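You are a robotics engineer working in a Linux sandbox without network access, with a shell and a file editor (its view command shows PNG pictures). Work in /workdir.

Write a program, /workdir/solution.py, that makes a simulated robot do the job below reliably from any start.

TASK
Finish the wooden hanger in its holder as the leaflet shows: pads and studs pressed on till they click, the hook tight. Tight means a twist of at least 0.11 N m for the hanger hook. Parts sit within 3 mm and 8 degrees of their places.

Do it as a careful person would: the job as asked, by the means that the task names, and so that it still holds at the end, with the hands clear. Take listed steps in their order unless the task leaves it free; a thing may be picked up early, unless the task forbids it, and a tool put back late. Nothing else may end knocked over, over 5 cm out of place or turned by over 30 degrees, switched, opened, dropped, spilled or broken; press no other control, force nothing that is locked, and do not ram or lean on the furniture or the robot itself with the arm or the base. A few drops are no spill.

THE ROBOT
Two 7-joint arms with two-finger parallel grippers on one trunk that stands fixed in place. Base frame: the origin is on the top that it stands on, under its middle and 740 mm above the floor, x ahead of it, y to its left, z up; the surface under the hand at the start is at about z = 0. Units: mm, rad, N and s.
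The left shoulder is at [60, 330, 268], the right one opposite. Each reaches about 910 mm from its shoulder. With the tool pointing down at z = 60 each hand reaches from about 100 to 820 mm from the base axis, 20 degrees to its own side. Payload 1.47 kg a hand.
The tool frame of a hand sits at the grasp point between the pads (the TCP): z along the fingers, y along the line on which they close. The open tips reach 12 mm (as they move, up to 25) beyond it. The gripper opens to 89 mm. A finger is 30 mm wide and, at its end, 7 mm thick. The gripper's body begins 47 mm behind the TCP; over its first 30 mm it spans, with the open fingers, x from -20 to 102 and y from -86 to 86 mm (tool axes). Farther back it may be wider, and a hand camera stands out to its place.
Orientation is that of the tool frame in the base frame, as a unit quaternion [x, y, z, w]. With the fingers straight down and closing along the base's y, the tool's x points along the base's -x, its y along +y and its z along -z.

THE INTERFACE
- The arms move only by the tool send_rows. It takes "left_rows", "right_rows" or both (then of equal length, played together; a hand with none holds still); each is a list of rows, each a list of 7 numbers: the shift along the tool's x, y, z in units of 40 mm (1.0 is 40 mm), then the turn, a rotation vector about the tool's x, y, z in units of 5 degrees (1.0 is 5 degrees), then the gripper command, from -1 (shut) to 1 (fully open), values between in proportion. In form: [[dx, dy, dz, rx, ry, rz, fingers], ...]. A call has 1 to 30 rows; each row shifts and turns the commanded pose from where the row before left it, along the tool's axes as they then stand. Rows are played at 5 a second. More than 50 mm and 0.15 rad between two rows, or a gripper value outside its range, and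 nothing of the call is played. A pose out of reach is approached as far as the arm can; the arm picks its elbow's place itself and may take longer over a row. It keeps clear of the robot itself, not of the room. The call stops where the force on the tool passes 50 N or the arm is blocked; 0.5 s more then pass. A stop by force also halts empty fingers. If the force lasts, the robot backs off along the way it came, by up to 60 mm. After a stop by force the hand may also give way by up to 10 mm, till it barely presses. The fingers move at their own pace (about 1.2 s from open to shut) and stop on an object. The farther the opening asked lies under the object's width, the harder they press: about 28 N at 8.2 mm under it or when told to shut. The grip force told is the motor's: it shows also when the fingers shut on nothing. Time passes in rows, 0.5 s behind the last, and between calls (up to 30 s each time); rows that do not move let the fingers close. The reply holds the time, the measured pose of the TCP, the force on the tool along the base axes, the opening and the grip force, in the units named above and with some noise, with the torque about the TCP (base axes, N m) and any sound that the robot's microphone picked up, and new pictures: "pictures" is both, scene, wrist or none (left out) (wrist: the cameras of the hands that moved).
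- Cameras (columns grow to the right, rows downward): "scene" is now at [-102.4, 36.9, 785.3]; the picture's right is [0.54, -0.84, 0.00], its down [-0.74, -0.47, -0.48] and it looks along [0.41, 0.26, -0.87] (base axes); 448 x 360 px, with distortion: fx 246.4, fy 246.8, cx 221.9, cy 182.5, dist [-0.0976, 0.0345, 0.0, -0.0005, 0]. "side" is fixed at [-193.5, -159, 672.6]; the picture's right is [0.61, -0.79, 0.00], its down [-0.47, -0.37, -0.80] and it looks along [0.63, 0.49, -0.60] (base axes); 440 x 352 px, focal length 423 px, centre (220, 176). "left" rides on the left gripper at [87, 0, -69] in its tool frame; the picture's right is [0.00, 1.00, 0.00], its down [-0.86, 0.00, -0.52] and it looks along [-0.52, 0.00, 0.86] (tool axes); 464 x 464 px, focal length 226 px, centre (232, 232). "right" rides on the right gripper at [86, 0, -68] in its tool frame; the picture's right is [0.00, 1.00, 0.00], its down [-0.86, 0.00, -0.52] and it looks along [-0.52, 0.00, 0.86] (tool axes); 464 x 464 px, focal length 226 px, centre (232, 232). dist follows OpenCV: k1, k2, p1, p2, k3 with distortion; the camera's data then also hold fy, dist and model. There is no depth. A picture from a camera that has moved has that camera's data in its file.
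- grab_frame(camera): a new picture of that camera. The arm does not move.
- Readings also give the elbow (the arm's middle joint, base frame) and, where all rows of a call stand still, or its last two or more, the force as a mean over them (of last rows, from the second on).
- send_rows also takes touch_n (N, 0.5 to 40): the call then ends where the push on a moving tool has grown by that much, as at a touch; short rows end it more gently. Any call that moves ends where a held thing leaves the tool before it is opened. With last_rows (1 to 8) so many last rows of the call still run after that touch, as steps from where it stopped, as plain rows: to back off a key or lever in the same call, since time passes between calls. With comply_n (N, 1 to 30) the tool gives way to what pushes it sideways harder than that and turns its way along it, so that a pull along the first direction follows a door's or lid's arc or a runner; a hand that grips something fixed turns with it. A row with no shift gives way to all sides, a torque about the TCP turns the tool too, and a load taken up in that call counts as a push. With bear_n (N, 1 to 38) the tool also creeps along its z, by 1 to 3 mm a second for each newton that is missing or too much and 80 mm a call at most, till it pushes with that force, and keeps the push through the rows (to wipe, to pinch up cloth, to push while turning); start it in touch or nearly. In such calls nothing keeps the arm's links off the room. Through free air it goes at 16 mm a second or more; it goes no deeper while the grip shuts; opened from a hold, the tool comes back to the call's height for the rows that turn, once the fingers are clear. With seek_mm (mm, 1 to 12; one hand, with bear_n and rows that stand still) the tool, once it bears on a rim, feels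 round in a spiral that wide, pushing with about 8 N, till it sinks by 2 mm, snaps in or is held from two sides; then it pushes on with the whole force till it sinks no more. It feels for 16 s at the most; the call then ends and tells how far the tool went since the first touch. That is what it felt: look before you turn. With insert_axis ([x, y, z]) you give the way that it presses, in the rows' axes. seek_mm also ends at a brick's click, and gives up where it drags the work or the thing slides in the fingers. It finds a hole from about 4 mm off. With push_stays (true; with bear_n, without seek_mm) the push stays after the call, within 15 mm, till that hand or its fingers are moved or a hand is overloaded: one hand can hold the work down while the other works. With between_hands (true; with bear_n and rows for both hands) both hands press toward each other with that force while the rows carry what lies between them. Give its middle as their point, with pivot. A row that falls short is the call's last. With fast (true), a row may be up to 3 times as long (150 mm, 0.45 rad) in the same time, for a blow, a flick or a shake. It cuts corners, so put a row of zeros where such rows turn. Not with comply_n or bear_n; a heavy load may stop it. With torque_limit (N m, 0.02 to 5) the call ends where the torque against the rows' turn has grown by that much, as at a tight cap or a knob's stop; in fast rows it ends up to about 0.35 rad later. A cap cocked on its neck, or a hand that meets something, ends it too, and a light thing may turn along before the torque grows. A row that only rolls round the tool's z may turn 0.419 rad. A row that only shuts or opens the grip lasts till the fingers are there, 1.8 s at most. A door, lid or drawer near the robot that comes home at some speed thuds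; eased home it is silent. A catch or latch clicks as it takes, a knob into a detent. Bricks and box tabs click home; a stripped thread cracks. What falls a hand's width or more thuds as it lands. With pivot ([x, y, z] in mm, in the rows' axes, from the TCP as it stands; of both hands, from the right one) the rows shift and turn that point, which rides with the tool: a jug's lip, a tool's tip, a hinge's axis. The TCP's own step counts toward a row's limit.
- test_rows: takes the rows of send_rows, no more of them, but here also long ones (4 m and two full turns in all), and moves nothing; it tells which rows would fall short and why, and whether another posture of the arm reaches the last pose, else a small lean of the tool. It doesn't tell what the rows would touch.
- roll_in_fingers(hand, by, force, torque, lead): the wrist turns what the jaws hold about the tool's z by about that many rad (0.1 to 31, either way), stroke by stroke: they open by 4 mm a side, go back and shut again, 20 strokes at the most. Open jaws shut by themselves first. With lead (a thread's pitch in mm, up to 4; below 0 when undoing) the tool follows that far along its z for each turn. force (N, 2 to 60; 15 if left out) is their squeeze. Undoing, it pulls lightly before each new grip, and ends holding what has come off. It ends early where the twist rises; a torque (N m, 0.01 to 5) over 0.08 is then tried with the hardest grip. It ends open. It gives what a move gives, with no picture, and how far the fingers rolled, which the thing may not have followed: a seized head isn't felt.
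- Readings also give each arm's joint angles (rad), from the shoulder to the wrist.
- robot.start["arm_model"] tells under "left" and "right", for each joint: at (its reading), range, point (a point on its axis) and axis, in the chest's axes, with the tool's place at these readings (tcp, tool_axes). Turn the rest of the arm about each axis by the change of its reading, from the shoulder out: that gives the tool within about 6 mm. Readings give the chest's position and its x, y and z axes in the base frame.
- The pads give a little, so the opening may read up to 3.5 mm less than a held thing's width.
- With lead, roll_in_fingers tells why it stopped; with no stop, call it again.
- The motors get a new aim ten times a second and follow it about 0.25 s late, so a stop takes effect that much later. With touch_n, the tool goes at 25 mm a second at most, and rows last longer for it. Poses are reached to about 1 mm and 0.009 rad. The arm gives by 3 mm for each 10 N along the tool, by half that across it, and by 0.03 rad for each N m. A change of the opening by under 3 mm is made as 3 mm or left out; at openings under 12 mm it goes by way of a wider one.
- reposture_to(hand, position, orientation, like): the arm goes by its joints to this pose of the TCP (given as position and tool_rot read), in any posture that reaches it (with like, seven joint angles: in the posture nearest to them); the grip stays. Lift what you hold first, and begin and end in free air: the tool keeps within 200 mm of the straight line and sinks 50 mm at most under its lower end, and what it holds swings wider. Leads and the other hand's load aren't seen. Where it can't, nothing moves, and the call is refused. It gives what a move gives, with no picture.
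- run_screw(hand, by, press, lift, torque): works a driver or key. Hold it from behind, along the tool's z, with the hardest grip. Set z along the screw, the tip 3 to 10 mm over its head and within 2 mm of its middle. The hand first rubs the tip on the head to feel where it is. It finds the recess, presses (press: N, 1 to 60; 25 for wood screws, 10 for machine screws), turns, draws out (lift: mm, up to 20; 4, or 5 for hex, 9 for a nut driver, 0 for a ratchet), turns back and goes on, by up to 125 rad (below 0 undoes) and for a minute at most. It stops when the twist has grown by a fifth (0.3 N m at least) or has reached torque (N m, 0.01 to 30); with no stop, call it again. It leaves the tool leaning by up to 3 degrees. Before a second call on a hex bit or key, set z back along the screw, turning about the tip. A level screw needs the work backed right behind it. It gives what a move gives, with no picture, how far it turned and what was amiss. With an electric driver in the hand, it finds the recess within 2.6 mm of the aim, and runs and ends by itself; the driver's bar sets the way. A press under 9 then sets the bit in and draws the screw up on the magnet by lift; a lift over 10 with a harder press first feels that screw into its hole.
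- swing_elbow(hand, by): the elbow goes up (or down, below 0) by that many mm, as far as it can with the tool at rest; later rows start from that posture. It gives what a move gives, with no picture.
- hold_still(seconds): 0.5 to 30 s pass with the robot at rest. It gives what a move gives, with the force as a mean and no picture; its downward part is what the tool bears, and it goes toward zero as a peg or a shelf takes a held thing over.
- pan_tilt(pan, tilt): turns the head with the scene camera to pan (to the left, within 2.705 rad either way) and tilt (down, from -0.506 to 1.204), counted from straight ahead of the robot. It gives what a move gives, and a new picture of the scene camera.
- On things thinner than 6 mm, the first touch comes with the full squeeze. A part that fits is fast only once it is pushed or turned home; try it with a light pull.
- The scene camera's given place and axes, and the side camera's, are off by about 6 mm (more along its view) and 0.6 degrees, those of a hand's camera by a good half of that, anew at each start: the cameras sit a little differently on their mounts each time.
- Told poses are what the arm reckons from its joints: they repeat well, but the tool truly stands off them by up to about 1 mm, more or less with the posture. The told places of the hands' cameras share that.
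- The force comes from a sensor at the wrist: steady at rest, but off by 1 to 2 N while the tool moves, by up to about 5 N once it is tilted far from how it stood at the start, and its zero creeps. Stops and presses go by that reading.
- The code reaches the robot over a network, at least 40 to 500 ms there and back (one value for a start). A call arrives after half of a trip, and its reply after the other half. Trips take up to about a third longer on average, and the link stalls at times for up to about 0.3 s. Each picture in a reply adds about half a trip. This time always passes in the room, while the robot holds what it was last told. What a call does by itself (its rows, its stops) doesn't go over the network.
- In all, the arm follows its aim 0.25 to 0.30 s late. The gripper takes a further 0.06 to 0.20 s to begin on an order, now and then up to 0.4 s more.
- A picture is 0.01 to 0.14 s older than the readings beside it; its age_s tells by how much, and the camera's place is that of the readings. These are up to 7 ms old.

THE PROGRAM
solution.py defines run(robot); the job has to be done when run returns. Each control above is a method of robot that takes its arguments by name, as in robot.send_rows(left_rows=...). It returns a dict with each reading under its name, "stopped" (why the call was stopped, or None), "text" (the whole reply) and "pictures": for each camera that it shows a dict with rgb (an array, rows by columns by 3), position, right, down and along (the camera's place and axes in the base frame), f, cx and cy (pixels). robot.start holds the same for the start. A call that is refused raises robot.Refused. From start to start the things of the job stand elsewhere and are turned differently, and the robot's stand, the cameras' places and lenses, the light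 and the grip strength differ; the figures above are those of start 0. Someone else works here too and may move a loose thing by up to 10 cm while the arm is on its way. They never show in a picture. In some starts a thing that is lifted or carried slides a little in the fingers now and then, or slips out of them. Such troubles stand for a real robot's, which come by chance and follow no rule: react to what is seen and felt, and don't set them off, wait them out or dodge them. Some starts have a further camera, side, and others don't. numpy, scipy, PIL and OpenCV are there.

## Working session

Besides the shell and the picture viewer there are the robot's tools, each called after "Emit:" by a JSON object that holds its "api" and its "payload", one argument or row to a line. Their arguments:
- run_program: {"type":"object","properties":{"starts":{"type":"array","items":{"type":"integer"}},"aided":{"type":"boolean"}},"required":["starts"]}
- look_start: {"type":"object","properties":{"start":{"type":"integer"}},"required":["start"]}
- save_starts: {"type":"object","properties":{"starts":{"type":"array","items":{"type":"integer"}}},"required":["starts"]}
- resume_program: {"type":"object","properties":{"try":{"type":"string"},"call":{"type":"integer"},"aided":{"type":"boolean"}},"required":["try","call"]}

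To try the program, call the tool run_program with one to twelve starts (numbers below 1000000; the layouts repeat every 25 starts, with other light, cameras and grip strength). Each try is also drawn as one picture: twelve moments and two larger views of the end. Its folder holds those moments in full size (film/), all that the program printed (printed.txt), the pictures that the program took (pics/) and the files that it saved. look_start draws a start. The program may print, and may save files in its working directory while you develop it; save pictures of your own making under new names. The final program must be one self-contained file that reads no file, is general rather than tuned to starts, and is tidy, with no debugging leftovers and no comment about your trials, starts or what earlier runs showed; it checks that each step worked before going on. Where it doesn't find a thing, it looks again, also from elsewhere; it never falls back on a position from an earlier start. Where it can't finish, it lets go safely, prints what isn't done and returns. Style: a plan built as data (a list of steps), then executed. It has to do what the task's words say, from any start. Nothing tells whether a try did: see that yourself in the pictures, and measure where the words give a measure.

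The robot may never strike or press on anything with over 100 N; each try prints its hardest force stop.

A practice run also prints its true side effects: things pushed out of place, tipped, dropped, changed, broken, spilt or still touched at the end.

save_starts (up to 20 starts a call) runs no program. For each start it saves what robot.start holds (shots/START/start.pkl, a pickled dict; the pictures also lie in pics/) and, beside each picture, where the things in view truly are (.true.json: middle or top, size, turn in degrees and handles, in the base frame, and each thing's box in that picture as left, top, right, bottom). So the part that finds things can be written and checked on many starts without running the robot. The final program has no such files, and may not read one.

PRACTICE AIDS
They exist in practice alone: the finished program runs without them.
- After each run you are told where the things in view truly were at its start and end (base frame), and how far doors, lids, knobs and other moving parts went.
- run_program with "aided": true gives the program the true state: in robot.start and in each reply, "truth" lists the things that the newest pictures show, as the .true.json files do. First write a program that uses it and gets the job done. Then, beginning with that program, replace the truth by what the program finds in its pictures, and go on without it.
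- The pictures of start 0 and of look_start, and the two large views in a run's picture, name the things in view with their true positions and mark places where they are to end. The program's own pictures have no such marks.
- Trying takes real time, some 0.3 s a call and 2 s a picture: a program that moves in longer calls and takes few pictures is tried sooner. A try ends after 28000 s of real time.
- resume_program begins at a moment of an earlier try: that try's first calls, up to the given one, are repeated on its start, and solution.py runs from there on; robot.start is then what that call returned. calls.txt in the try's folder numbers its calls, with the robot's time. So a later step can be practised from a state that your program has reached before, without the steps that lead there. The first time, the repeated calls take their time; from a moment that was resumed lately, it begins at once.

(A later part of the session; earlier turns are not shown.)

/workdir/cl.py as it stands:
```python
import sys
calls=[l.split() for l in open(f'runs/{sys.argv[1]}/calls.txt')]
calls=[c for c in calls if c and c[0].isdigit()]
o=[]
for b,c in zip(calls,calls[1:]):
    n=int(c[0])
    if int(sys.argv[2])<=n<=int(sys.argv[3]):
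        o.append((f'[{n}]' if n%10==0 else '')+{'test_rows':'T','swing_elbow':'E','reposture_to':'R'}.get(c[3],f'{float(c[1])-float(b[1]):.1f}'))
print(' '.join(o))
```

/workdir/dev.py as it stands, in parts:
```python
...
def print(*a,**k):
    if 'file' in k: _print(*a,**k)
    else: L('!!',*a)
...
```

Emit:
{"api": "run_program", "payload": {
  "starts": [131,159]
}}

```text
start 131: the program ran to its end; ended at 1051 s after 495 calls; force stops 0; side effects: none; picture: runs/062_start131/film.png
truly, at the start (base frame, mm): size ring middle [356.0, 301.0, 8.0], turned 165.0 degrees; shoulder pad middle [307.0, 686.0, 15.0], turned -161.0 degrees; strap stud middle [151.0, 605.0, 8.0], turned 130.0 degrees; shoulder pad middle [381.0, 245.0, 15.0], turned 112.0 degrees; strap stud middle [211.0, 641.0, 8.0], turned 96.0 degrees; hanger hook middle [363.0, 537.0, 7.0], turned -178.0 degrees; small blue t-shirt middle [417.0, -28.0, 24.0], its own corners (two of the hem, then the upper outer ends) [[401.0, -6.0, 2.0], [360.0, 39.0, 3.0], [381.0, 48.0, 4.0], [472.0, -75.0, 1.0]], the middle of its top edge [427.0, 91.0, 2.0], 26% lying open
truly, at the end (base frame, mm): size ring middle [420.0, 500.0, 118.0], turned 127.0 degrees; shoulder pad middle [424.0, 624.0, 53.0], turned -92.0 degrees; strap stud middle [418.0, 433.0, 91.0], turned -15.0 degrees; shoulder pad middle [416.0, 376.0, 53.0], turned -92.0 degrees; strap stud middle [422.0, 567.0, 91.0], turned 44.0 degrees; hanger hook middle [420.0, 500.0, 167.0], turned -91.0 degrees; folded orange t-shirt middle [381.0, -370.0, 30.0], turned -90.0 degrees; folded white t-shirt middle [388.0, -376.0, 10.0], turned -93.0 degrees; cedar block middle [172.0, -579.0, 9.0], turned -99.0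 degrees; wool soap middle [62.0, -576.0, 10.0], turned -85.0 degrees
The hanger is finished.

start 159: the program ran to its end; ended at 1314 s after 708 calls; force stops 0; side effects: none; picture: runs/062_start159/film.png
truly, at the start (base frame, mm): size ring middle [252.0, 451.0, 8.0], turned 138.0 degrees; shoulder pad middle [227.0, 328.0, 15.0], turned 7.0 degrees; strap stud middle [201.0, 398.0, 8.0], turned -20.0 degrees; shoulder pad middle [149.0, 295.0, 15.0], turned -86.0 degrees; strap stud middle [236.0, 177.0, 8.0], turned -74.0 degrees; hanger hook middle [163.0, 548.0, 7.0], turned -129.0 degrees; folded orange t-shirt middle [384.0, -463.0, 30.0], turned -85.0 degrees; folded white t-shirt middle [391.0, -469.0, 10.0], turned -88.0 degrees; small blue t-shirt middle [391.0, -120.0, 24.0], its own corners (two of the hem, then the upper outer ends) [[373.0, -99.0, 2.0], [328.0, -57.0, 3.0], [349.0, -47.0, 4.0], [450.0, -161.0, 1.0]], the middle of its top edge [391.0, 0.0, 2.0], 26% lying open
truly, at the end (base frame, mm): size ring middle [350.0, 407.0, 118.0], turned -176.0 degrees; shoulder pad middle [343.0, 531.0, 53.0], turned 92.0 degrees; strap stud middle [346.0, 474.0, 91.0], turned -24.0 degrees; shoulder pad middle [356.0, 283.0, 53.0], turned -87.0 degrees; strap stud middle [353.0, 340.0, 91.0], turned 59.0 degrees; hanger hook middle [350.0, 407.0, 167.0], turned -87.0 degrees; folded orange t-shirt middle [384.0, -463.0, 30.0], turned -85.0 degrees; folded white t-shirt middle [391.0, -469.0, 10.0], turned -88.0 degrees; cedar block middle [193.0, -689.0, 9.0], turned -95.0 degrees; small blue t-shirt middle [391.0, -120.0, 24.0], its own corners (two of the hem, then the upper outer ends) [[373.0, -99.0, 2.0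], [328.0, -57.0, 3.0], [349.0, -47.0, 4.0], [450.0, -161.0, 1.0]], the middle of its top edge [391.0, 0.0, 2.0], 26% lying open
press on the left stud: the part slipped out of the fingers
press on the left stud: the stud has slid in the fingers
The hanger is finished.
```

```bash
cd /workdir && cmp solution.py final_062.py && echo same; ls runs | tail -3
```

```text
same
061_start106
062_start131
062_start159
```

Emit:
{"api": "run_program", "payload": {
  "starts": [116,117,118,119,120,121,122,123,124,125,132,135]
}}

```text
start 116: the program ran to its end; ended at 5555 s after 1999 calls; force stops 0; side effects: none; picture: runs/063_start116/film.png
truly, at the start (base frame, mm): size ring middle [329.0, 314.0, 8.0], turned -20.0 degrees; shoulder pad middle [154.0, 148.0, 15.0], turned 109.0 degrees; strap stud middle [365.0, 473.0, 8.0], turned -167.0 degrees; shoulder pad middle [228.0, 315.0, 15.0], turned -71.0 degrees; strap stud middle [208.0, 517.0, 8.0], turned -81.0 degrees; hanger hook middle [280.0, 425.0, 7.0], turned -87.0 degrees; small blue t-shirt middle [411.0, -191.0, 24.0], its own corners (two of the hem, then the upper outer ends) [[394.0, -169.0, 2.0], [353.0, -124.0, 3.0], [374.0, -115.0, 4.0], [466.0, -237.0, 1.0]], the middle of its top edge [421.0, -72.0, 2.0], 26% lying open; small wooden hanger middle [412.0, 338.0, 75.0], turned -91.0 degrees; hanger leaflet middle [625.0, 310.0, 133.0], turned -95.0 degrees
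truly, at the end (base frame, mm): size ring middle [412.0, 337.0, 118.0], turned -51.0 degrees; shoulder pad middle [409.0, 214.0, 53.0], turned 89.0 degrees; strap stud middle [413.0, 405.0, 91.0], turned 90.0 degrees; shoulder pad middle [414.0, 462.0, 53.0], turned 89.0 degrees; strap stud middle [410.0, 271.0, 91.0], turned -123.0 degrees; hanger hook middle [382.0, 343.0, 36.0], turned 120.0 degrees; folded orange t-shirt middle [377.0, -533.0, 30.0], turned -90.0 degrees; folded white t-shirt middle [384.0, -539.0, 10.0], turned -93.0 degrees; small blue t-shirt middle [411.0, -191.0, 24.0], its own corners (two of the hem, then the upper outer ends) [[394.0, -169.0, 2.0], [353.0, -124.0, 3.0], [374.0, -115.0, 4.0], [466.0, -237.0, 1.0]], the middle of its top edge [421.0, -72.0, 2.0], 26% lying open
press on the right pad: the part slipped out of the fingers
screw the hook tight: the part slipped out of the fingers
screw the hook tight: the hook is not where it was
screw the hook tight: the hook is not where it was
screw the hook tight: the hook is not where it was
screw the hook tight: the hook is not where it was
screw the hook tight: the hook is not where it was
screw the hook tight: the hook is not where it was
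screw the hook tight: the hook is not where it was
screw the hook tight: the hook does not lie as it seemed to
screw the hook tight: the hook is not where it was
screw the hook tight: the hook is not where it was
screw the hook tight: the hook is not where it was
screw the hook tight: the hook is not where it was
screw the hook tight: the hook is not where it was
screw the hook tight: the hook is not where it was
screw the hook tight: the hook is not where it was
screw the hook tight: the hook is not where it was
screw the hook tight: the hook does not lie as it seemed to
screw the hook tight: the hook is not where it was
screw the hook tight: the hook is not where it was
screw the hook tight: the hook is not where it was
screw the hook tight: found no hook that the fingers can get at
screw the hook tight: the hook is not where it was
screw the hook tight: the hook is not where it was
Stopped: could not screw the hook tight
Not done: screw the hook tight

start 117: the program ran to its end; ended at 1134 s after 561 calls; force stops 0; side effects: none; picture: runs/063_start117/film.png
truly, at the start (base frame, mm): size ring middle [289.0, 238.0, 8.0], turned 72.0 degrees; shoulder pad middle [182.0, 462.0, 15.0], turned -22.0 degrees; strap stud middle [178.0, 241.0, 8.0], turned -91.0 degrees; shoulder pad middle [179.0, 154.0, 15.0], turned 136.0 degrees; strap stud middle [245.0, 336.0, 8.0], turned -161.0 degrees; hanger hook middle [227.0, 572.0, 7.0], turned 147.0 degrees; small blue t-shirt middle [446.0, -140.0, 24.0], its own corners (two of the hem, then the upper outer ends) [[424.0, -122.0, 2.0], [374.0, -87.0, 3.0], [393.0, -74.0, 4.0], [509.0, -172.0, 1.0]], the middle of its top edge [428.0, -21.0, 2.0], 26% lying open; hanger leaflet middle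 [553.0, 344.0, 133.0], turned -82.0 degrees
truly, at the end (base frame, mm): size ring middle [328.0, 376.0, 118.0], turned 170.0 degrees; shoulder pad middle [303.0, 498.0, 53.0], turned 102.0 degrees; strap stud middle [340.0, 310.0, 91.0], turned 49.0 degrees; shoulder pad middle [352.0, 255.0, 53.0], turned 102.0 degrees; strap stud middle [314.0, 442.0, 91.0], turned 65.0 degrees; hanger hook middle [327.0, 376.0, 167.0], turned -78.0 degrees; folded orange t-shirt middle [488.0, -480.0, 30.0], turned -77.0 degrees; folded white t-shirt middle [496.0, -485.0, 10.0], turned -80.0 degrees; small blue t-shirt middle [446.0, -140.0, 24.0], its own corners (two of the hem, then the upper outer ends) [[424.0, -122.0, 2.0], [374.0, -87.0, 3.0], [393.0, -74.0, 4.0], [509.0, -172.0, 1.0]], the middle of its top edge [428.0, -21.0, 2.0], 26% lying open; cedar block middle [333.0, -731.0, 9.0], turned -86.0 degrees
press on the right stud: the fingers closed to 0.0 mm on the stud
The hanger is finished.

start 118: the program ran to its end; ended at 1474 s after 680 calls; force stops 0; side effects: none; picture: runs/063_start118/film.png
truly, at the start (base frame, mm): size ring middle [243.0, 455.0, 8.0], turned 78.0 degrees; shoulder pad middle [308.0, 441.0, 15.0], turned 113.0 degrees; strap stud middle [302.0, 309.0, 8.0], turned -119.0 degrees; shoulder pad middle [232.0, 278.0, 15.0], turned 80.0 degrees; strap stud middle [181.0, 249.0, 8.0], turned 118.0 degrees; hanger hook middle [251.0, 554.0, 7.0], turned -122.0 degrees; hanger leaflet middle [576.0, 223.0, 133.0], turned -93.0 degrees; small blue t-shirt middle [388.0, -202.0, 24.0], its own corners (two of the hem, then the upper outer ends) [[372.0, -179.0, 2.0], [331.0, -134.0, 3.0], [352.0, -125.0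, 4.0], [443.0, -248.0, 1.0]], the middle of its top edge [399.0, -82.0, 2.0], 26% lying open; small wooden hanger middle [394.0, 327.0, 75.0], turned -92.0 degrees
truly, at the end (base frame, mm): size ring middle [394.0, 328.0, 118.0], turned -13.0 degrees; shoulder pad middle [398.0, 452.0, 53.0], turned -93.0 degrees; strap stud middle [397.0, 395.0, 91.0], turned 164.0 degrees; shoulder pad middle [389.0, 204.0, 53.0], turned 88.0 degrees; strap stud middle [392.0, 261.0, 91.0], turned 11.0 degrees; hanger hook middle [394.0, 328.0, 167.0], turned -91.0 degrees; folded orange t-shirt middle [350.0, -543.0, 30.0], turned -91.0 degrees; folded white t-shirt middle [357.0, -549.0, 10.0], turned -93.0 degrees; small blue t-shirt middle [388.0, -202.0, 24.0], its own corners (two of the hem, then the upper outer ends) [[372.0, -179.0, 2.0], [331.0, -134.0, 3.0], [352.0, -125.0, 4.0], [443.0, -248.0, 1.0]], the middle of its top edge [399.0, -82.0, 2.0], 26% lying open
press on the left stud: the fingers closed to 0.0 mm on the stud
press on the left stud: the part slipped out of the fingers
press on the left stud: the part slipped out of the fingers
press on the left stud: the stud has slid in the fingers
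press on the right stud: the part slipped out of the fingers
The hanger is finished.

start 119: the program ran to its end; ended at 987 s after 549 calls; force stops 0; side effects: none; picture: runs/063_start119/film.png
truly, at the start (base frame, mm): size ring middle [468.0, 617.0, 8.0], turned 47.0 degrees; shoulder pad middle [196.0, 433.0, 15.0], turned -167.0 degrees; strap stud middle [331.0, 119.0, 8.0], turned 164.0 degrees; shoulder pad middle [196.0, 341.0, 15.0], turned 15.0 degrees; strap stud middle [205.0, 600.0, 8.0], turned -24.0 degrees; hanger hook middle [291.0, 401.0, 7.0], turned -149.0 degrees; small blue t-shirt middle [398.0, -104.0, 24.0], its own corners (two of the hem, then the upper outer ends) [[381.0, -81.0, 2.0], [340.0, -36.0, 3.0], [361.0, -27.0, 4.0], [453.0, -149.0, 1.0]], the middle of its top edge [408.0, 16.0, 2.0], 26% lying open; hanger leaflet middle [592.0, 334.0, 133.0], turned -99.0 degrees; small wooden hanger middle [398.0, 425.0, 75.0], turned -91.0 degrees
truly, at the end (base frame, mm): size ring middle [399.0, 425.0, 118.0], turned 94.0 degrees; shoulder pad middle [402.0, 549.0, 53.0], turned -91.0 degrees; strap stud middle [397.0, 358.0, 91.0], turned -51.0 degrees; shoulder pad middle [395.0, 301.0, 53.0], turned -91.0 degrees; strap stud middle [400.0, 492.0, 91.0], turned 25.0 degrees; hanger hook middle [398.0, 425.0, 167.0], turned -91.0 degrees; folded orange t-shirt middle [364.0, -445.0, 30.0], turned -90.0 degrees; folded white t-shirt middle [370.0, -451.0, 10.0], turned -93.0 degrees; cedar block middle [156.0, -655.0, 9.0], turned -99.0 degrees
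The hanger is finished.

start 120: the program ran to its end; ended at 1428 s after 679 calls; force stops 0; side effects: none; picture: runs/063_start120/film.png
truly, at the start (base frame, mm): size ring middle [460.0, 559.0, 8.0], turned -156.0 degrees; shoulder pad middle [232.0, 456.0, 15.0], turned -49.0 degrees; strap stud middle [159.0, 205.0, 8.0], turned 60.0 degrees; shoulder pad middle [137.0, 394.0, 15.0], turned 119.0 degrees; strap stud middle [397.0, 109.0, 8.0], turned 109.0 degrees; hanger hook middle [315.0, 331.0, 41.0], turned 12.0 degrees; small blue t-shirt middle [347.0, -161.0, 24.0], its own corners (two of the hem, then the upper outer ends) [[331.0, -138.0, 2.0], [292.0, -91.0, 3.0], [313.0, -83.0, 4.0], [401.0, -208.0, 1.0]], the middle of its top edge [361.0, -42.0, 2.0], 26% lying open
truly, at the end (base frame, mm): size ring middle [366.0, 368.0, 118.0], turned 96.0 degrees; shoulder pad middle [373.0, 492.0, 53.0], turned -94.0 degrees; strap stud middle [370.0, 435.0, 91.0], turned 125.0 degrees; shoulder pad middle [358.0, 244.0, 53.0], turned 86.0 degrees; strap stud middle [362.0, 301.0, 91.0], turned -80.0 degrees; hanger hook middle [366.0, 368.0, 167.0], turned -92.0 degrees; folded orange t-shirt middle [301.0, -501.0, 30.0], turned -92.0 degrees; folded white t-shirt middle [308.0, -507.0, 10.0], turned -95.0 degrees; small blue t-shirt middle [347.0, -161.0, 24.0], its own corners (two of the hem, then the upper outer ends) [[331.0, -138.0, 2.0], [292.0, -91.0, 3.0], [313.0, -83.0, 4.0], [401.0, -208.0, 1.0]], the middle of its top edge [361.0, -42.0, 2.0], 26% lying open
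press on the right pad: the part slipped out of the fingers
slip the size ring over the post: the size ring has slid in the fingers
slip the size ring over the post: the part slipped out of the fingers
screw the hook tight: the part slipped out of the fingers
screw the hook tight: the hook stopped 36.9 mm above home
The hanger is finished.

start 121: the program ran to its end; ended at 1011 s after 537 calls; force stops 0; side effects: none; picture: runs/063_start121/film.png
truly, at the start (base frame, mm): size ring middle [279.0, 368.0, 8.0], turned 2.0 degrees; shoulder pad middle [114.0, 171.0, 15.0], turned -134.0 degrees; strap stud middle [247.0, 169.0, 8.0], turned 119.0 degrees; shoulder pad middle [282.0, 274.0, 15.0], turned -88.0 degrees; strap stud middle [312.0, 94.0, 8.0], turned -107.0 degrees; hanger hook middle [223.0, 466.0, 7.0], turned -50.0 degrees; small blue t-shirt middle [397.0, -197.0, 24.0], its own corners (two of the hem, then the upper outer ends) [[378.0, -177.0, 2.0], [333.0, -135.0, 3.0], [354.0, -125.0, 4.0], [456.0, -238.0, 1.0]], the middle of its top edge [396.0, -78.0, 2.0], 26% lying open; hanger leaflet middle [532.0, 311.0, 133.0], turned -94.0 degrees; small wooden hanger middle [351.0, 329.0, 75.0], turned -86.0 degrees
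truly, at the end (base frame, mm): size ring middle [351.0, 330.0, 118.0], turned 42.0 degrees; shoulder pad middle [358.0, 206.0, 53.0], turned 93.0 degrees; strap stud middle [347.0, 397.0, 91.0], turned 153.0 degrees; shoulder pad middle [343.0, 454.0, 53.0], turned 94.0 degrees; strap stud middle [355.0, 263.0, 91.0], turned -6.0 degrees; hanger hook middle [351.0, 330.0, 167.0], turned -85.0 degrees; folded orange t-shirt middle [393.0, -541.0, 30.0], turned -85.0 degrees; folded white t-shirt middle [400.0, -546.0, 10.0], turned -88.0 degrees; small blue t-shirt middle [397.0, -197.0, 24.0], its own corners (two of the hem, then the upper outer ends) [[378.0, -177.0, 2.0], [333.0, -135.0, 3.0], [354.0, -125.0, 4.0], [456.0, -238.0, 1.0]], the middle of its top edge [396.0, -78.0, 2.0], 26% lying open
The hanger is finished.

start 122: the program ran to its end; ended at 1423 s after 738 calls; force stops 0; side effects: none; picture: runs/063_start122/film.png
truly, at the start (base frame, mm): size ring middle [247.0, 579.0, 8.0], turned -135.0 degrees; shoulder pad middle [234.0, 418.0, 15.0], turned 120.0 degrees; strap stud middle [278.0, 312.0, 8.0], turned -36.0 degrees; shoulder pad middle [193.0, 265.0, 15.0], turned -53.0 degrees; strap stud middle [272.0, 152.0, 8.0], turned 36.0 degrees; hanger hook middle [331.0, 355.0, 7.0], turned -170.0 degrees; small blue t-shirt middle [376.0, -160.0, 24.0], its own corners (two of the hem, then the upper outer ends) [[360.0, -137.0, 2.0], [320.0, -90.0, 3.0], [341.0, -82.0, 4.0], [429.0, -207.0, 1.0]], the middle of its top edge [389.0, -41.0, 2.0], 26% lying open; hanger leaflet middle [569.0, 292.0, 133.0], turned -98.0 degrees; small wooden hanger middle [393.0, 369.0, 75.0], turned -93.0 degrees
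truly, at the end (base frame, mm): size ring middle [393.0, 369.0, 118.0], turned -91.0 degrees; shoulder pad middle [400.0, 493.0, 53.0], turned 87.0 degrees; strap stud middle [397.0, 436.0, 91.0], turned -174.0 degrees; shoulder pad middle [385.0, 245.0, 53.0], turned -93.0 degrees; strap stud middle [389.0, 302.0, 91.0], turned -89.0 degrees; hanger hook middle [393.0, 369.0, 167.0], turned -93.0 degrees; folded orange t-shirt middle [331.0, -500.0, 30.0], turned -92.0 degrees; folded white t-shirt middle [337.0, -507.0, 10.0], turned -94.0 degrees; small blue t-shirt middle [376.0, -160.0, 24.0], its own corners (two of the hem, then the upper outer ends) [[360.0, -137.0, 2.0], [320.0, -90.0, 3.0], [341.0, -82.0, 4.0], [429.0, -207.0, 1.0]], the middle of its top edge [389.0, -41.0, 2.0], 26% lying open
press on the left stud: the part slipped out of the fingers
press on the left stud: the stud is not where it was
press on the left stud: the stud does not lie as it seemed to
press on the left stud: the part slipped out of the fingers
screw the hook tight: the part slipped out of the fingers
screw the hook tight: the part slipped out of the fingers
screw the hook tight: the part slipped out of the fingers
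The hanger is finished.

start 123: the program ran to its end; ended at 1941 s after 1087 calls; force stops 0; side effects: none; picture: runs/063_start123/film.png
truly, at the start (base frame, mm): size ring middle [194.0, 303.0, 8.0], turned 147.0 degrees; shoulder pad middle [117.0, 461.0, 15.0], turned 1.0 degrees; strap stud middle [260.0, 456.0, 8.0], turned -116.0 degrees; shoulder pad middle [292.0, 270.0, 15.0], turned 94.0 degrees; strap stud middle [185.0, 537.0, 8.0], turned 106.0 degrees; hanger hook middle [343.0, 494.0, 7.0], turned -37.0 degrees; hanger leaflet middle [565.0, 209.0, 133.0], turned -97.0 degrees; small blue t-shirt middle [366.0, -181.0, 24.0], its own corners (two of the hem, then the upper outer ends) [[350.0, -158.0, 2.0], [311.0, -111.0, 3.0], [333.0, -103.0, 4.0], [419.0, -229.0, 1.0]], the middle of its top edge [381.0, -62.0, 2.0], 26% lying open; small wooden hanger middle [388.0, 348.0, 75.0], turned -94.0 degrees
truly, at the end (base frame, mm): size ring middle [388.0, 347.0, 118.0], turned -56.0 degrees; shoulder pad middle [380.0, 224.0, 53.0], turned 86.0 degrees; strap stud middle [393.0, 414.0, 91.0], turned 79.0 degrees; shoulder pad middle [396.0, 471.0, 53.0], turned 86.0 degrees; strap stud middle [384.0, 281.0, 91.0], turned -36.0 degrees; hanger hook middle [388.0, 347.0, 167.0], turned -93.0 degrees; folded orange t-shirt middle [318.0, -520.0, 30.0], turned -92.0 degrees; folded white t-shirt middle [324.0, -527.0, 10.0], turned -95.0 degrees; small blue t-shirt middle [366.0, -181.0, 24.0], its own corners (two of the hem, then the upper outer ends) [[350.0, -158.0, 2.0], [311.0, -111.0, 3.0], [333.0, -103.0, 4.0], [419.0, -229.0, 1.0]], the middle of its top edge [381.0, -62.0, 2.0], 26% lying open
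press on the left stud: the part slipped out of the fingers
press on the left stud: the part slipped out of the fingers
press on the right stud: the fingers closed to 0.0 mm on the stud
press on the right stud: the part slipped out of the fingers
press on the left pad: the part slipped out of the fingers
press on the right pad: the part slipped out of the fingers
slip the size ring over the post: the part slipped out of the fingers
screw the hook tight: the part slipped out of the fingers
screw the hook tight: the part slipped out of the fingers
screw the hook tight: the part slipped out of the fingers
The hanger is finished.

start 124: the program ran to its end; ended at 1036 s after 566 calls; force stops 0; side effects: none; picture: runs/063_start124/film.png
truly, at the start (base frame, mm): size ring middle [253.0, 488.0, 8.0], turned 22.0 degrees; shoulder pad middle [261.0, 273.0, 15.0], turned -167.0 degrees; strap stud middle [282.0, 397.0, 8.0], turned -48.0 degrees; shoulder pad middle [146.0, 420.0, 15.0], turned -84.0 degrees; strap stud middle [160.0, 493.0, 8.0], turned -153.0 degrees; hanger hook middle [296.0, 573.0, 7.0], turned 171.0 degrees; small blue t-shirt middle [395.0, -34.0, 24.0], its own corners (two of the hem, then the upper outer ends) [[377.0, -13.0, 2.0], [334.0, 30.0, 3.0], [354.0, 40.0, 4.0], [453.0, -76.0, 1.0]], the middle of its top edge [398.0, 86.0, 2.0], 26% lying open
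truly, at the end (base frame, mm): size ring middle [363.0, 494.0, 118.0], turned -2.0 degrees; shoulder pad middle [368.0, 370.0, 53.0], turned 92.0 degrees; strap stud middle [361.0, 561.0, 91.0], turned 18.0 degrees; shoulder pad middle [359.0, 618.0, 53.0], turned -88.0 degrees; strap stud middle [366.0, 427.0, 91.0], turned 130.0 degrees; hanger hook middle [363.0, 494.0, 167.0], turned -87.0 degrees; folded orange t-shirt middle [382.0, -377.0, 30.0], turned -86.0 degrees; folded white t-shirt middle [389.0, -383.0, 10.0], turned -89.0 degrees; cedar block middle [187.0, -599.0, 9.0], turned -96.0 degrees; wool soap middle [77.0, -603.0, 10.0], turned -82.0 degrees
press on the right stud: the fingers closed to 0.0 mm on the stud
The hanger is finished.

start 125: the program ran to its end; ended at 990 s after 529 calls; force stops 0; side effects: none; picture: runs/063_start125/film.png
truly, at the start (base frame, mm): size ring middle [333.0, 132.0, 8.0], turned -180.0 degrees; shoulder pad middle [246.0, 373.0, 15.0], turned -76.0 degrees; strap stud middle [205.0, 100.0, 8.0], turned 107.0 degrees; shoulder pad middle [333.0, 385.0, 15.0], turned -147.0 degrees; strap stud middle [294.0, 221.0, 8.0], turned -5.0 degrees; hanger hook middle [382.0, 224.0, 7.0], turned 137.0 degrees; hanger leaflet middle [611.0, 125.0, 133.0], turned -111.0 degrees; small wooden hanger middle [448.0, 189.0, 75.0], turned -104.0 degrees
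truly, at the end (base frame, mm): size ring middle [448.0, 190.0, 118.0], turned 121.0 degrees; shoulder pad middle [417.0, 69.0, 53.0], turned -104.0 degrees; strap stud middle [432.0, 124.0, 91.0], turned -43.0 degrees; shoulder pad middle [479.0, 309.0, 53.0], turned -104.0 degrees; strap stud middle [465.0, 254.0, 91.0], turned 114.0 degrees; hanger hook middle [448.0, 189.0, 167.0], turned -104.0 degrees; small blue t-shirt middle [330.0, -326.0, 24.0], its own corners (two of the hem, then the upper outer ends) [[319.0, -301.0, 2.0], [289.0, -247.0, 3.0], [311.0, -244.0, 4.0], [374.0, -383.0, 1.0]], the middle of its top edge [366.0, -212.0, 2.0], 26% lying open; folded orange t-shirt middle [221.0, -651.0, 30.0], turned -103.0 degrees; folded white t-shirt middle [226.0, -659.0, 10.0], turned -105.0 degrees
The hanger is finished.

start 132: the program ran to its end; ended at 1381 s after 654 calls; force stops 0; side effects: none; picture: runs/063_start132/film.png
truly, at the start (base frame, mm): size ring middle [280.0, 299.0, 8.0], turned 162.0 degrees; shoulder pad middle [211.0, 188.0, 15.0], turned -2.0 degrees; strap stud middle [417.0, 252.0, 8.0], turned -122.0 degrees; shoulder pad middle [231.0, 316.0, 15.0], turned -2.0 degrees; strap stud middle [363.0, 52.0, 8.0], turned 34.0 degrees; hanger hook middle [332.0, 439.0, 7.0], turned -27.0 degrees; hanger leaflet middle [610.0, 101.0, 133.0], turned -112.0 degrees; small wooden hanger middle [467.0, 259.0, 75.0], turned -102.0 degrees; small blue t-shirt middle [367.0, -261.0, 24.0], its own corners (two of the hem, then the upper outer ends) [[354.0, -235.0, 2.0], [323.0, -183.0, 3.0], [345.0, -179.0, 4.0], [412.0, -316.0, 1.0]], the middle of its top edge [399.0, -145.0, 2.0], 26% lying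 open
truly, at the end (base frame, mm): size ring middle [467.0, 259.0, 118.0], turned -107.0 degrees; shoulder pad middle [440.0, 138.0, 53.0], turned -102.0 degrees; strap stud middle [482.0, 324.0, 91.0], turned 115.0 degrees; shoulder pad middle [494.0, 380.0, 53.0], turned 78.0 degrees; strap stud middle [453.0, 193.0, 91.0], turned 9.0 degrees; hanger hook middle [467.0, 259.0, 167.0], turned -102.0 degrees; folded orange t-shirt middle [268.0, -589.0, 30.0], turned -101.0 degrees; small blue t-shirt middle [367.0, -261.0, 24.0], its own corners (two of the hem, then the upper outer ends) [[354.0, -235.0, 2.0], [323.0, -183.0, 3.0], [345.0, -179.0, 4.0], [412.0, -316.0, 1.0]], the middle of its top edge [399.0, -145.0, 2.0], 26% lying open; folded white t-shirt middle [273.0, -597.0, 10.0], turned -104.0 degrees
press on the left stud: the part slipped out of the fingers
press on the left pad: the pad does not lie as it seemed to
screw the hook tight: the part slipped out of the fingers
screw the hook tight: the part slipped out of the fingers
screw the hook tight: the part slipped out of the fingers
screw the hook tight: the part slipped out of the fingers
The hanger is finished.

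start 135: the program ran to its end; ended at 1350 s after 635 calls; force stops 0; side effects: none; picture: runs/063_start135/film.png
truly, at the start (base frame, mm): size ring middle [35.0, 553.0, 8.0], turned -137.0 degrees; shoulder pad middle [5.0, 470.0, 15.0], turned -92.0 degrees; strap stud middle [219.0, 350.0, 8.0], turned 42.0 degrees; shoulder pad middle [150.0, 399.0, 15.0], turned -57.0 degrees; strap stud middle [219.0, 202.0, 8.0], turned -154.0 degrees; hanger hook middle [100.0, 625.0, 2.0], turned 1.0 degrees; small blue t-shirt middle [388.0, -74.0, 24.0], its own corners (two of the hem, then the upper outer ends) [[365.0, -57.0, 2.0], [314.0, -25.0, 3.0], [331.0, -11.0, 4.0], [453.0, -103.0, 1.0]], the middle of its top edge [364.0, 43.0, 2.0], 26% lying open; small wooden hanger middle [245.0, 435.0, 75.0], turned -76.0 degrees
truly, at the end (base frame, mm): size ring middle [245.0, 435.0, 120.0], turned -118.0 degrees; shoulder pad middle [275.0, 315.0, 53.0], turned 104.0 degrees; strap stud middle [229.0, 500.0, 93.0], turned 157.0 degrees; shoulder pad middle [216.0, 556.0, 56.0], turned -76.0 degrees; strap stud middle [261.0, 370.0, 92.0], turned -119.0 degrees; hanger hook middle [245.0, 435.0, 168.0], turned -75.0 degrees; folded orange t-shirt middle [447.0, -412.0, 30.0], turned -74.0 degrees; folded white t-shirt middle [455.0, -417.0, 10.0], turned -77.0 degrees; cedar block middle [303.0, -670.0, 9.0], turned -84.0 degrees; wool soap middle [197.0, -698.0, 10.0], turned -70.0 degrees
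The hanger is finished.
```

```bash
cd /workdir && cmp solution.py final_062.py && cat > t17.py <<'EOF'
import glob,json,numpy as np,cv2
fs=sorted(glob.glob('runs/063_start116/pics/*_left.json'),key=lambda f:int(f.split('/')[-1].split('_')[0]))
print(len(fs),fs[-1])
P=np.array([382,343,36.]); out=[]
for f in fs:
    n=int(f.split('/')[-1].split('_')[0]); j=json.load(open(f)); d=P-j['position']; z=d@j['along']
    u,v=232+226*d@j['right']/z,232+226*d@j['down']/z
    if n>560 and 0<z<260 and 70<u<394 and 70<v<330: out.append((n,f,int(u),int(v)))
print([o[0] for o in out][:40])
T=[]
for n,f,u,v in out[::max(1,len(out)//6)][:6]:
    im=cv2.resize(cv2.imread(f[:-4]+'png')[v-70:v+70,u-70:u+70],(330,330),interpolation=cv2.INTER_CUBIC); cv2.putText(im,str(n),(4,18),0,.6,(0,255,255),2); T.append(im)
cv2.imwrite('v/hook116.png',np.vstack([np.hstack(T[:3]),np.hstack(T[3:6])]))
EOF
python3 t17.py
```

```text
374 runs/063_start116/pics/2075_left.json
[565, 574, 586, 589, 632, 638, 641, 645, 649, 652, 699, 706, 712, 716, 727, 732, 736, 741, 745, 748, 790, 797, 801, 805, 850, 856, 863, 866, 869, 911, 918, 925, 929, 938, 943, 946, 950, 991, 997, 1000]
```

View /workdir/runs/063_start135/film.png

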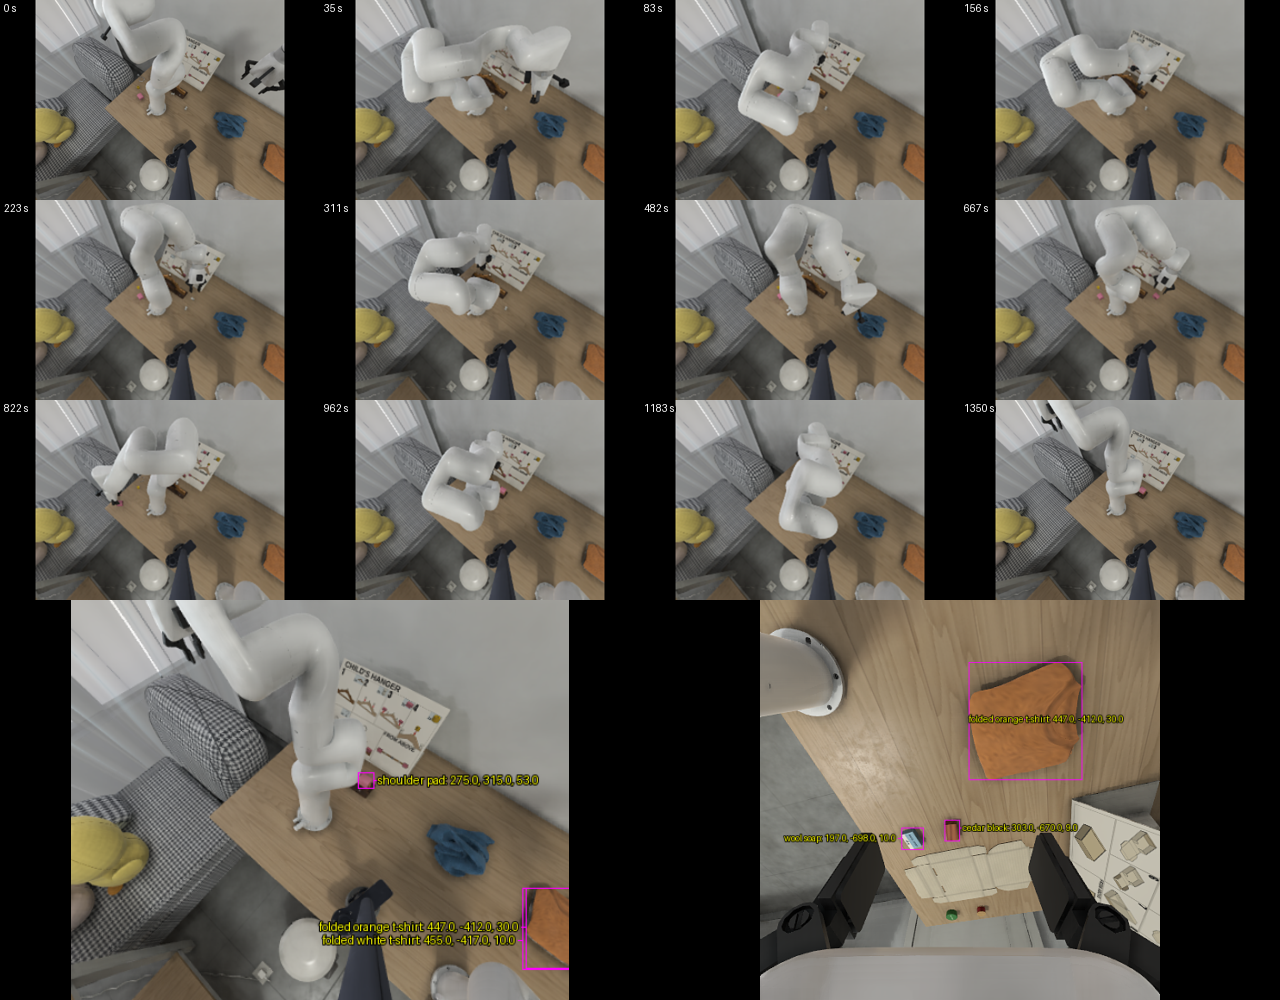

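View /workdir/v/hook116.png

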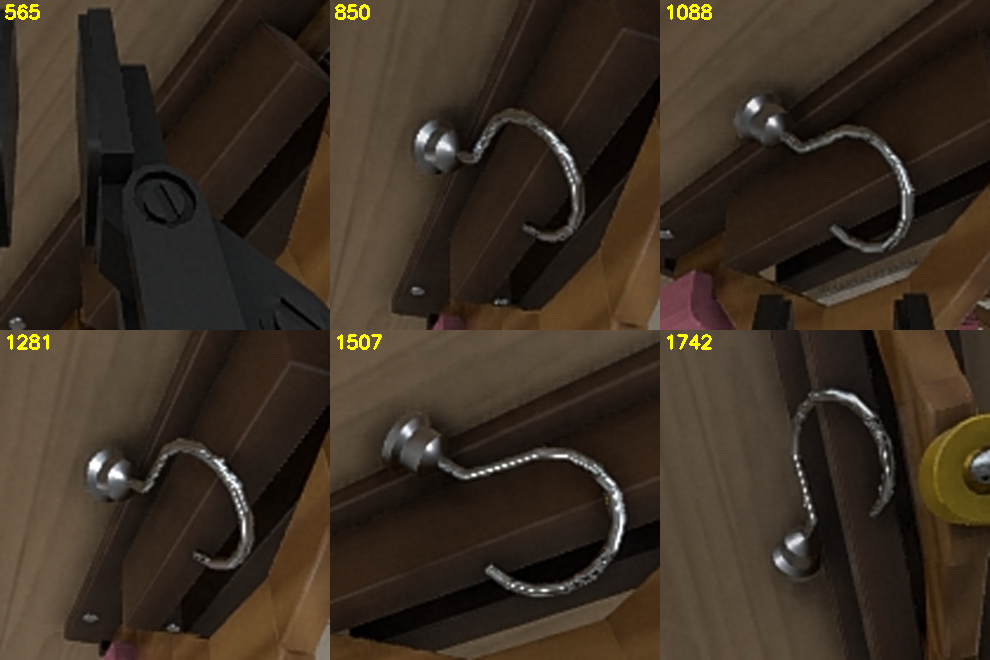

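```bash
cd /workdir && grep -n -i "class Hook" -A62 src/15_parts.py; grep -n "^def find_parts" -A48 src/65_vision.py
```

```text
370:def find_parts(kind, views, others, near=None):
371-    """The parts of this kind that the views show beside the others, the best supported first.
372-
373-    One that fell may also have come to rest on the holder, or loosely on its seat.
374-    """
375-    hiding = [solid for other in others for solid in placed(other.kind.shape, other.pose)]
376-    valids = [view.plain & ~view.mask(hiding, margin=3) for view in views]
377-    leads = []
378-    for view, valid in zip(views, valids):
379-        for area, centre, extent in blobs(view, valid, kind.colour):
380-            point = view.on_level(centre, 10 if near is None else near[2])
381-            close = near is None or np.linalg.norm(point - near) < kind.radius + 15
382-            if close and 0.45 < extent / view.scale(point) / kind.radius < 7:
383-                leads.append((area, view, valid, centre, point))
384-    found, tried = [], []
385-    for _, view, valid, centre, point in sorted(leads, key=lambda lead: -lead[0]):
386-        reach = 0.6 * kind.radius * view.scale(point)
387-        if sum(part.support for part in found if np.linalg.norm(view.project([part.middle])[0] - centre) < reach) < 1.3:
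388-            guesses = []
389-            for level in (0, PLATE_TOP, JAWS_TOP, kind.seat):
390-                point = view.on_level(centre, level + 10)
391-                if not level or view.world.off_hanger(point) < kind.radius:
392-                    patch = Patch(view, valid, kind.colour, point, 1.3 * kind.radius, np.array([point + 30 * UP]))
393-                    guesses += rough_guesses(kind, patch, level)
394-            tried += [refine(guess, views, valids) for guess in guesses]
395-            found += best_first(guesses)[:1]
396-    found = best_first(found)
397-    for part in found:
398-        part.doubtful = any(part.overlaps(rival) and not part.lies_like(rival) and rival.support > part.support - 0.008
399-                            for rival in tried)
400-    return [part for k, part in enumerate(found) if not any(part.overlaps(better) for better in found[:k])]
```

```bash
cd /workdir && grep -n "propped" src/*.py | cut -c1-170; sed -n '/^def hook_/,/^$/p' src/15_parts.py | head -90; sed -n '/^def rough_guesses/,/^def find_parts/p' src/65_vision.py | head -80
```

```text
src/15_parts.py:218:# The hook's loop is closed on its +x side. It lies flat with its nut past the table's edge, or propped on the holder.
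src/15_parts.py:225:                for way, height, droop in (("lying", 10.9, 6.5), ("flat", 2, 0), ("propped", 11, -2))})
src/15_parts.py:229:    hook_lying, hook_propped = f"lying {hook_side}", f"propped {hook_side}"
src/15_parts.py:232:    HOOK.allow(hook_propped, NUT_PINCHES + wire_pinches(hook_propped), hook_lying, rise=0.5)
src/30_world.py:53:        borne = gap < slack if "propped" in part.rest else not part.raised or self.off_hanger(part.place[:3, 3]) < slack
def rough_guesses(kind, patch, level):
    """For each way to rest at this level, the places where the part best matches the patch."""
    guesses = []
    for rest, lie in kind.rests.items():
        resting = Part(kind, rest, np.eye(4))
        shape, height, turns = kind.on_table(rest), resting.middle[2], resting.symmetry
        centre = patch.corner + patch.size[0] // 2
        reach, spot = patch.size[0] // 4, patch.view.on_level(centre, level + height) - height * UP
        matches = []
        for yaw in np.arange(0, 360 / turns, 15) * DEG:
            drawn = patch.draw(shape, pose(spot, (0, 0, yaw)) @ lie)
            near = grown(drawn > 0.2, int(2 + 4 * patch.scale))
            model = np.float32(near * (drawn - drawn.sum() / max(near.sum(), 1)))
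            _, match, _, at = cv2.minMaxLoc(cv2.matchTemplate(np.pad(patch.score, reach), model, cv2.TM_CCORR))
            point = patch.view.on_level(centre + at - reach, level + height)
            matches.append((match / (np.linalg.norm(model) + 1), yaw, point))
        for before, (match, yaw, point), after in zip(matches[-1:] + matches, matches, matches[1:] + matches):
            if match >= max(before[0], after[0]):
                guesses.append(Part(kind, rest, pose(point - height * UP, (0, 0, yaw)), match))
    guesses = best_first(guess for guess in guesses if patch.view.world.lets_rest(guess, 12))
    return [guess for k, guess in enumerate(guesses) if guess.support >= 0.7 * guesses[0].support
            and sum(better.rest == guess.rest for better in guesses[:k]) < 3]


def blobs(view, valid, colour):
    """Area, centre and extent of each blob of this colour, in pixels. The higher level stands out of glare."""
    for level in (0.25, 0.65):
        coloured = grown(valid & (blurred(view.scores[colour] * valid, 0.7) > level), 1)
        _, _, stats, centres = cv2.connectedComponentsWithStats(coloured.astype(np.uint8))
        yield from zip(stats[1:, 4], centres[1:], stats[1:, 2:4].max(1))


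def shows_bore(part, patches):
    """Whether most of the patches show a dark hole in the middle of a standing part's top."""
    top = apply(part.place, [(x, y, part.kind.height) for x in np.arange(-2.5, 3) for y in np.arange(-2.5, 3)])
    votes = 0
    for patch in patches:
        pixels = patch.view.project(top)[None]
        if sample(patch.valid, pixels - patch.corner).min() > 0.99:
            votes += patch.scale * np.sign(np.ptp(sample(patch.view.tones[..., 2], pixels)) - 0.55)
    return votes > 0


def refine(part, views, valids):
    """Moves the part to where it best matches the valid pixels of the views."""
    kind, place, lie, world = part.kind, part.place, part.kind.rests[part.rest], views[0].world
    patches = [Patch(*seen, kind.colour, part.middle, kind.radius, part.corners[::3]) for seen in zip(views, valids)]
    patches = sorted(patches, key=lambda patch: -patch.valid.mean() ** 2 * patch.scale)[:5]
    change, part.support = fit_silhouette(
        kind.on_table(part.rest), lambda change: place @ flat_pose(*change) @ lie,
        [patch for patch in patches if patch.valid.any()], (0.7, 0.7, 1 / kind.radius))
    part.place = place @ flat_pose(*change)
    if not world.lets_rest(part, 5):
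        part.support = 0.0
    elif kind is STUD and part.rest != "lying" and shows_bore(part, patches) != (part.rest == "inverted"):
        part.support *= 0.9
    return part


def find_parts(kind, views, others, near=None):
```

```bash
cd /workdir && sed -n 1,132p src/15_parts.py | sed -n '/^class Kind/,$p'; sed -n 196,234p src/15_parts.py; sed -n '/^def fit_silhouette/,/^$/p' src/65_vision.py | head -12; sed -n '/^class View/,/def project/p' src/65_vision.py
```

```text
class Kind:
    """A part's frame has its origin in the middle of its foot, with z up when it is fitted."""
    name: str
    count: int
    colour: str
    sure: float             # the support from which it counts as seen
    shape: list
    symmetry: int           # number of turns about z that leave it the same
    seat: float             # the height of its foot when it is fitted
    rests: dict             # how it can rest: its pose in the frame of its place on the table
    grips: dict = field(default_factory=dict)

    @property
    def height(self):
        return corners_of(self.shape)[:, 2].max()

    @property
    def radius(self):
        return np.linalg.norm(np.ptp(corners_of(self.shape), axis=0)) / 2 + 4

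    def overhang(self, rest):
        """The solids that have to hang past the table's edge for it to rest that way."""
        return [solid for solid in self.shape if apply(self.rests[rest], solid.corners)[:, 2].min() < -3]

    def on_table(self, rest):
        return [solid for solid in self.shape if solid not in self.overhang(rest)]

    def allow(self, rest, grips, rest_after=None, rise=0.0):
        """Adds grips that turn it into the rest after, or set it down that much higher and let it settle into it."""
        rest_after = rest_after or rest
        motion = pose(rise * UP) if rise else self.rests[rest_after] @ inverse(self.rests[rest])
        turns = Part(self, rest, np.eye(4)).symmetry if grips[0].purpose == TURN else 1
        for turned in (flat_pose(0, 0, k * 2 * np.pi / turns) for k in range(turns)):
            self.grips.setdefault(rest, []).extend(
                replace(grip, tool=turned @ grip.tool, rest_after=rest_after, tool_after=motion @ grip.tool)
                for grip in grips)


@dataclass(eq=False)
class Part:
    kind: Kind
    rest: str
    place: np.ndarray
    support: float = 0.0    # how well the pictures bear it out
    doubtful: bool = False  # whether they bear out another way to lie about as well
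    views: list = field(default_factory=list)       # close views since it was last touched
    stops: list = field(default_factory=list)       # where it has been set down
    fitted: bool = False

    @property
    def pose(self):
        return self.place @ self.kind.rests[self.rest]

    @property
    def corners(self):
        return apply(self.pose, corners_of(self.kind.shape))

    @property
    def middle(self):
        return np.array([*self.place[:2, 3], (self.place[2, 3] + self.corners[:, 2].max()) / 2])

    @property
    def raised(self):
        return self.place[2, 3] > 1

    @property
    def symmetry(self):
        """The number of turns on the table that leave it the same."""
        if abs(self.kind.rests[self.rest][2, 2]) > 0.9:
            return self.kind.symmetry
        return 2 if len(self.kind.shape) == 1 else 1

    def overlaps(self, other):
        return np.linalg.norm((self.place - other.place)[:2, 3]) < 0.7 * self.kind.radius

    def lies_like(self, other, tolerance=20 * DEG):
        return self.rest == other.rest and abs(turn_between(other.place, self.turned_like(other.place))[2]) < tolerance

    def turned_like(self, place):
        """Its place, turned as near to the given one as its symmetry allows."""
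        pitch = 2 * np.pi / self.symmetry
        yaw = turn_between(self.place, place)[2]
        return self.place @ flat_pose(0, 0, yaw if self.symmetry > 2 else pitch * round(yaw / pitch))


def lying(length, height, roll=0.0, droop=0.0):
    """On its side, the foot toward +x."""
    return pose((length / 2, 0, height), (0, -np.pi / 2 - droop, 0)) @ pose(turn=(0, 0, roll))


def inverted(length):
    return pose((0, 0, length), (0, np.pi, 0))


def from_above(yaws, tips, width, gaps=(10, 5)):
    """Square grips on an upright part, with the fingertips at that height."""
    return [Grip(FIT, tool_pose((0, 0, tips + tip_reach(width)), yaw * DEG), width, width + 2 * gap, 10 / gap)
            for yaw in yaws for gap in gaps]


def pinches(point, yaws, width, cost=0.0, slack=3.0, tips=1.5, overlap=1.0, spare=0.0):
    """Grips that are good enough to shift a part: the fingers overlap a point of it by so much or more.

    As a last resort they may fall short of that by spare, and hold the part by its edge.
    """
    grips = []
    for pitch, offset in itertools.product(PINCH_PITCHES, PINCH_OFFSETS):
        depth = (point[2] - tips) / (abs(np.sin(pitch)) + np.cos(pitch))
        tool = tool_pose((offset, 0, 0), 0, pitch) @ pose((np.sign(pitch) * (depth - 15), 0, depth - tip_reach(width)))
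        aside, _, ahead = inverse(tool)[:3, 3]
        margin = min(15 - abs(aside), tip_reach(width) - ahead) - overlap
        if margin >= -spare:
STUD.allow("inverted", quarter_turn(8, 16), "lying")
STUD.allow("inverted", pinches((0, 0, 18), ALL_ROUND, 16))

PAD = Kind("pad", 2, "pink", sure=0.6, symmetry=2, seat=38,
           shape=[Solid([(x, side * y, z) for x in (-21, 21) for side in (-1, 1)
                         for y, z in ((18, 12), (18, 24), (12, 30))]),
                  box((-21, 21), (7, 18), (0, 12)), box((-21, 21), (-18, -7), (0, 12))],
           rests={"upright": pose(), "on end": lying(30, 21), "on side": lying(30, 18, np.pi / 2),
                  "inverted": inverted(30)})
PAD.allow("upright", from_above((0, 180), 8, 36))
PAD.allow("on end", quarter_turn(15, 36), "upright")
PAD.allow("on side", quarter_turn(15, 42), "upright")
PAD.allow("inverted", quarter_turn(21, 36), "on end")
for pad_rest, *pad_size in (("upright", 36, 42), ("inverted", 36, 42), ("on end", 36, 30), ("on side", 42, 30)):
    PAD.allow(pad_rest, block_pinches(18, *pad_size, tips=5, overlap=-5))

RING = Kind("size ring", 1, "yellow", sure=0.55, symmetry=24, seat=110, shape=[lathe((0, 11), (16, 11))],
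            rests={"upright": pose(), "lying": lying(16, 11)})
RING.allow("upright", from_above(ALL_ROUND, 3, 22) + pinches((0, 0, 11), ALL_ROUND, 22, spare=4.5))
RING.allow("lying", quarter_turn(8, 22, reach=16), "upright")
RING.allow("lying", block_pinches(11, 22, 16, spare=6))

# The hook's loop is closed on its +x side. It lies flat with its nut past the table's edge, or propped on the holder.
HOOK_WIRE = [(0, 18), (0, 29)] + [(22 * np.cos(a), 58 + 22 * np.sin(a)) for a in np.linspace(-38, 193, 11) * DEG]
HOOK = Kind("hook", 1, "chrome", sure=0.55, symmetry=1, seat=126,
            shape=[lathe((0, 11), (4, 11)), lathe((4, 8), (15, 8), (19, 2.5))] + wire(HOOK_WIRE, 2),
            rests={"upright": pose()} | {
                f"{way} {side}": lying(82, height, roll * DEG, droop * DEG)
                for side, roll in (("left", 90), ("right", -90))
                for way, height, droop in (("lying", 10.9, 6.5), ("flat", 2, 0), ("propped", 11, -2))})
HOOK.allow("upright", from_above((0, 180), 40, 4, gaps=(18, 10)) + pinches((0, 0, 72), (0, 180), 4, tips=45))
NUT_PINCHES = pinches((36, 0, 11), (0, 180), 22)
for hook_side in ("left", "right"):
    hook_lying, hook_propped = f"lying {hook_side}", f"propped {hook_side}"
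    HOOK.allow(hook_lying, quarter_turn(41, 16, reach=15, pitch=63), "upright")
    HOOK.allow(hook_lying, NUT_PINCHES + loop_grips() + wire_pinches(hook_lying))
    HOOK.allow(hook_propped, NUT_PINCHES + wire_pinches(hook_propped), hook_lying, rise=0.5)
    HOOK.allow(f"flat {hook_side}", loop_grips(), hook_lying, rise=9)

def fit_silhouette(shape, posed, patches, nudges, rounds=6):
    """Finds the change for which posed(change) lays the shape's silhouette on the patches' scores.

class View:
    """A picture of a hand's camera. The mount, which the camera's views share, corrects its told pose."""

    def __init__(self, picture, tool, opening, mount):
        axes = np.c_[picture["right"], picture["down"], picture["along"]]
        self.told = pose(picture["position"], Rotation.from_matrix(axes).as_rotvec())
        self.mount, self.tool, self.opening = mount, tool, opening
        self.focal, self.centre = picture["f"], np.array([picture["cx"], picture["cy"]]) - 0.5
        self.size = np.array(picture["rgb"].shape[1::-1])
        red, green, blue = np.moveaxis(np.log(blurred(picture["rgb"], 0.5) + 4), 2, 0)
        self.tones = np.dstack([red - green, green - blue, (red + green + blue) / 3])
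        self.unhidden = ~self.mask(hand_shape(opening), tool, 4)
        self.world, self.plain, self.scores = None, None, {}

    @property
    def pose(self):
        return self.told @ self.mount

    @property
    def eye(self):
        return self.pose[:3, 3]

    def pixels(self, local):
        return local[..., :2] / np.maximum(local[..., 2:], 1) * self.focal + self.centre

    def project(self, points):
```

```bash
cd /workdir && cp -r src src_bak_062
python3 cl.py runs/063_start135 545 640 | tr '\n' ' ' | cut -c1-1500
```

```text
Traceback (most recent call last):
  File "/workdir/cl.py", line 2, in <module>
    calls=[l.split() for l in open(f'runs/{sys.argv[1]}/calls.txt')]
                              ~~~~^^^^^^^^^^^^^^^^^^^^^^^^^^^^^^^^^
FileNotFoundError: [Errno 2] No such file or directory: 'runs/runs/063_start135/calls.txt'
```

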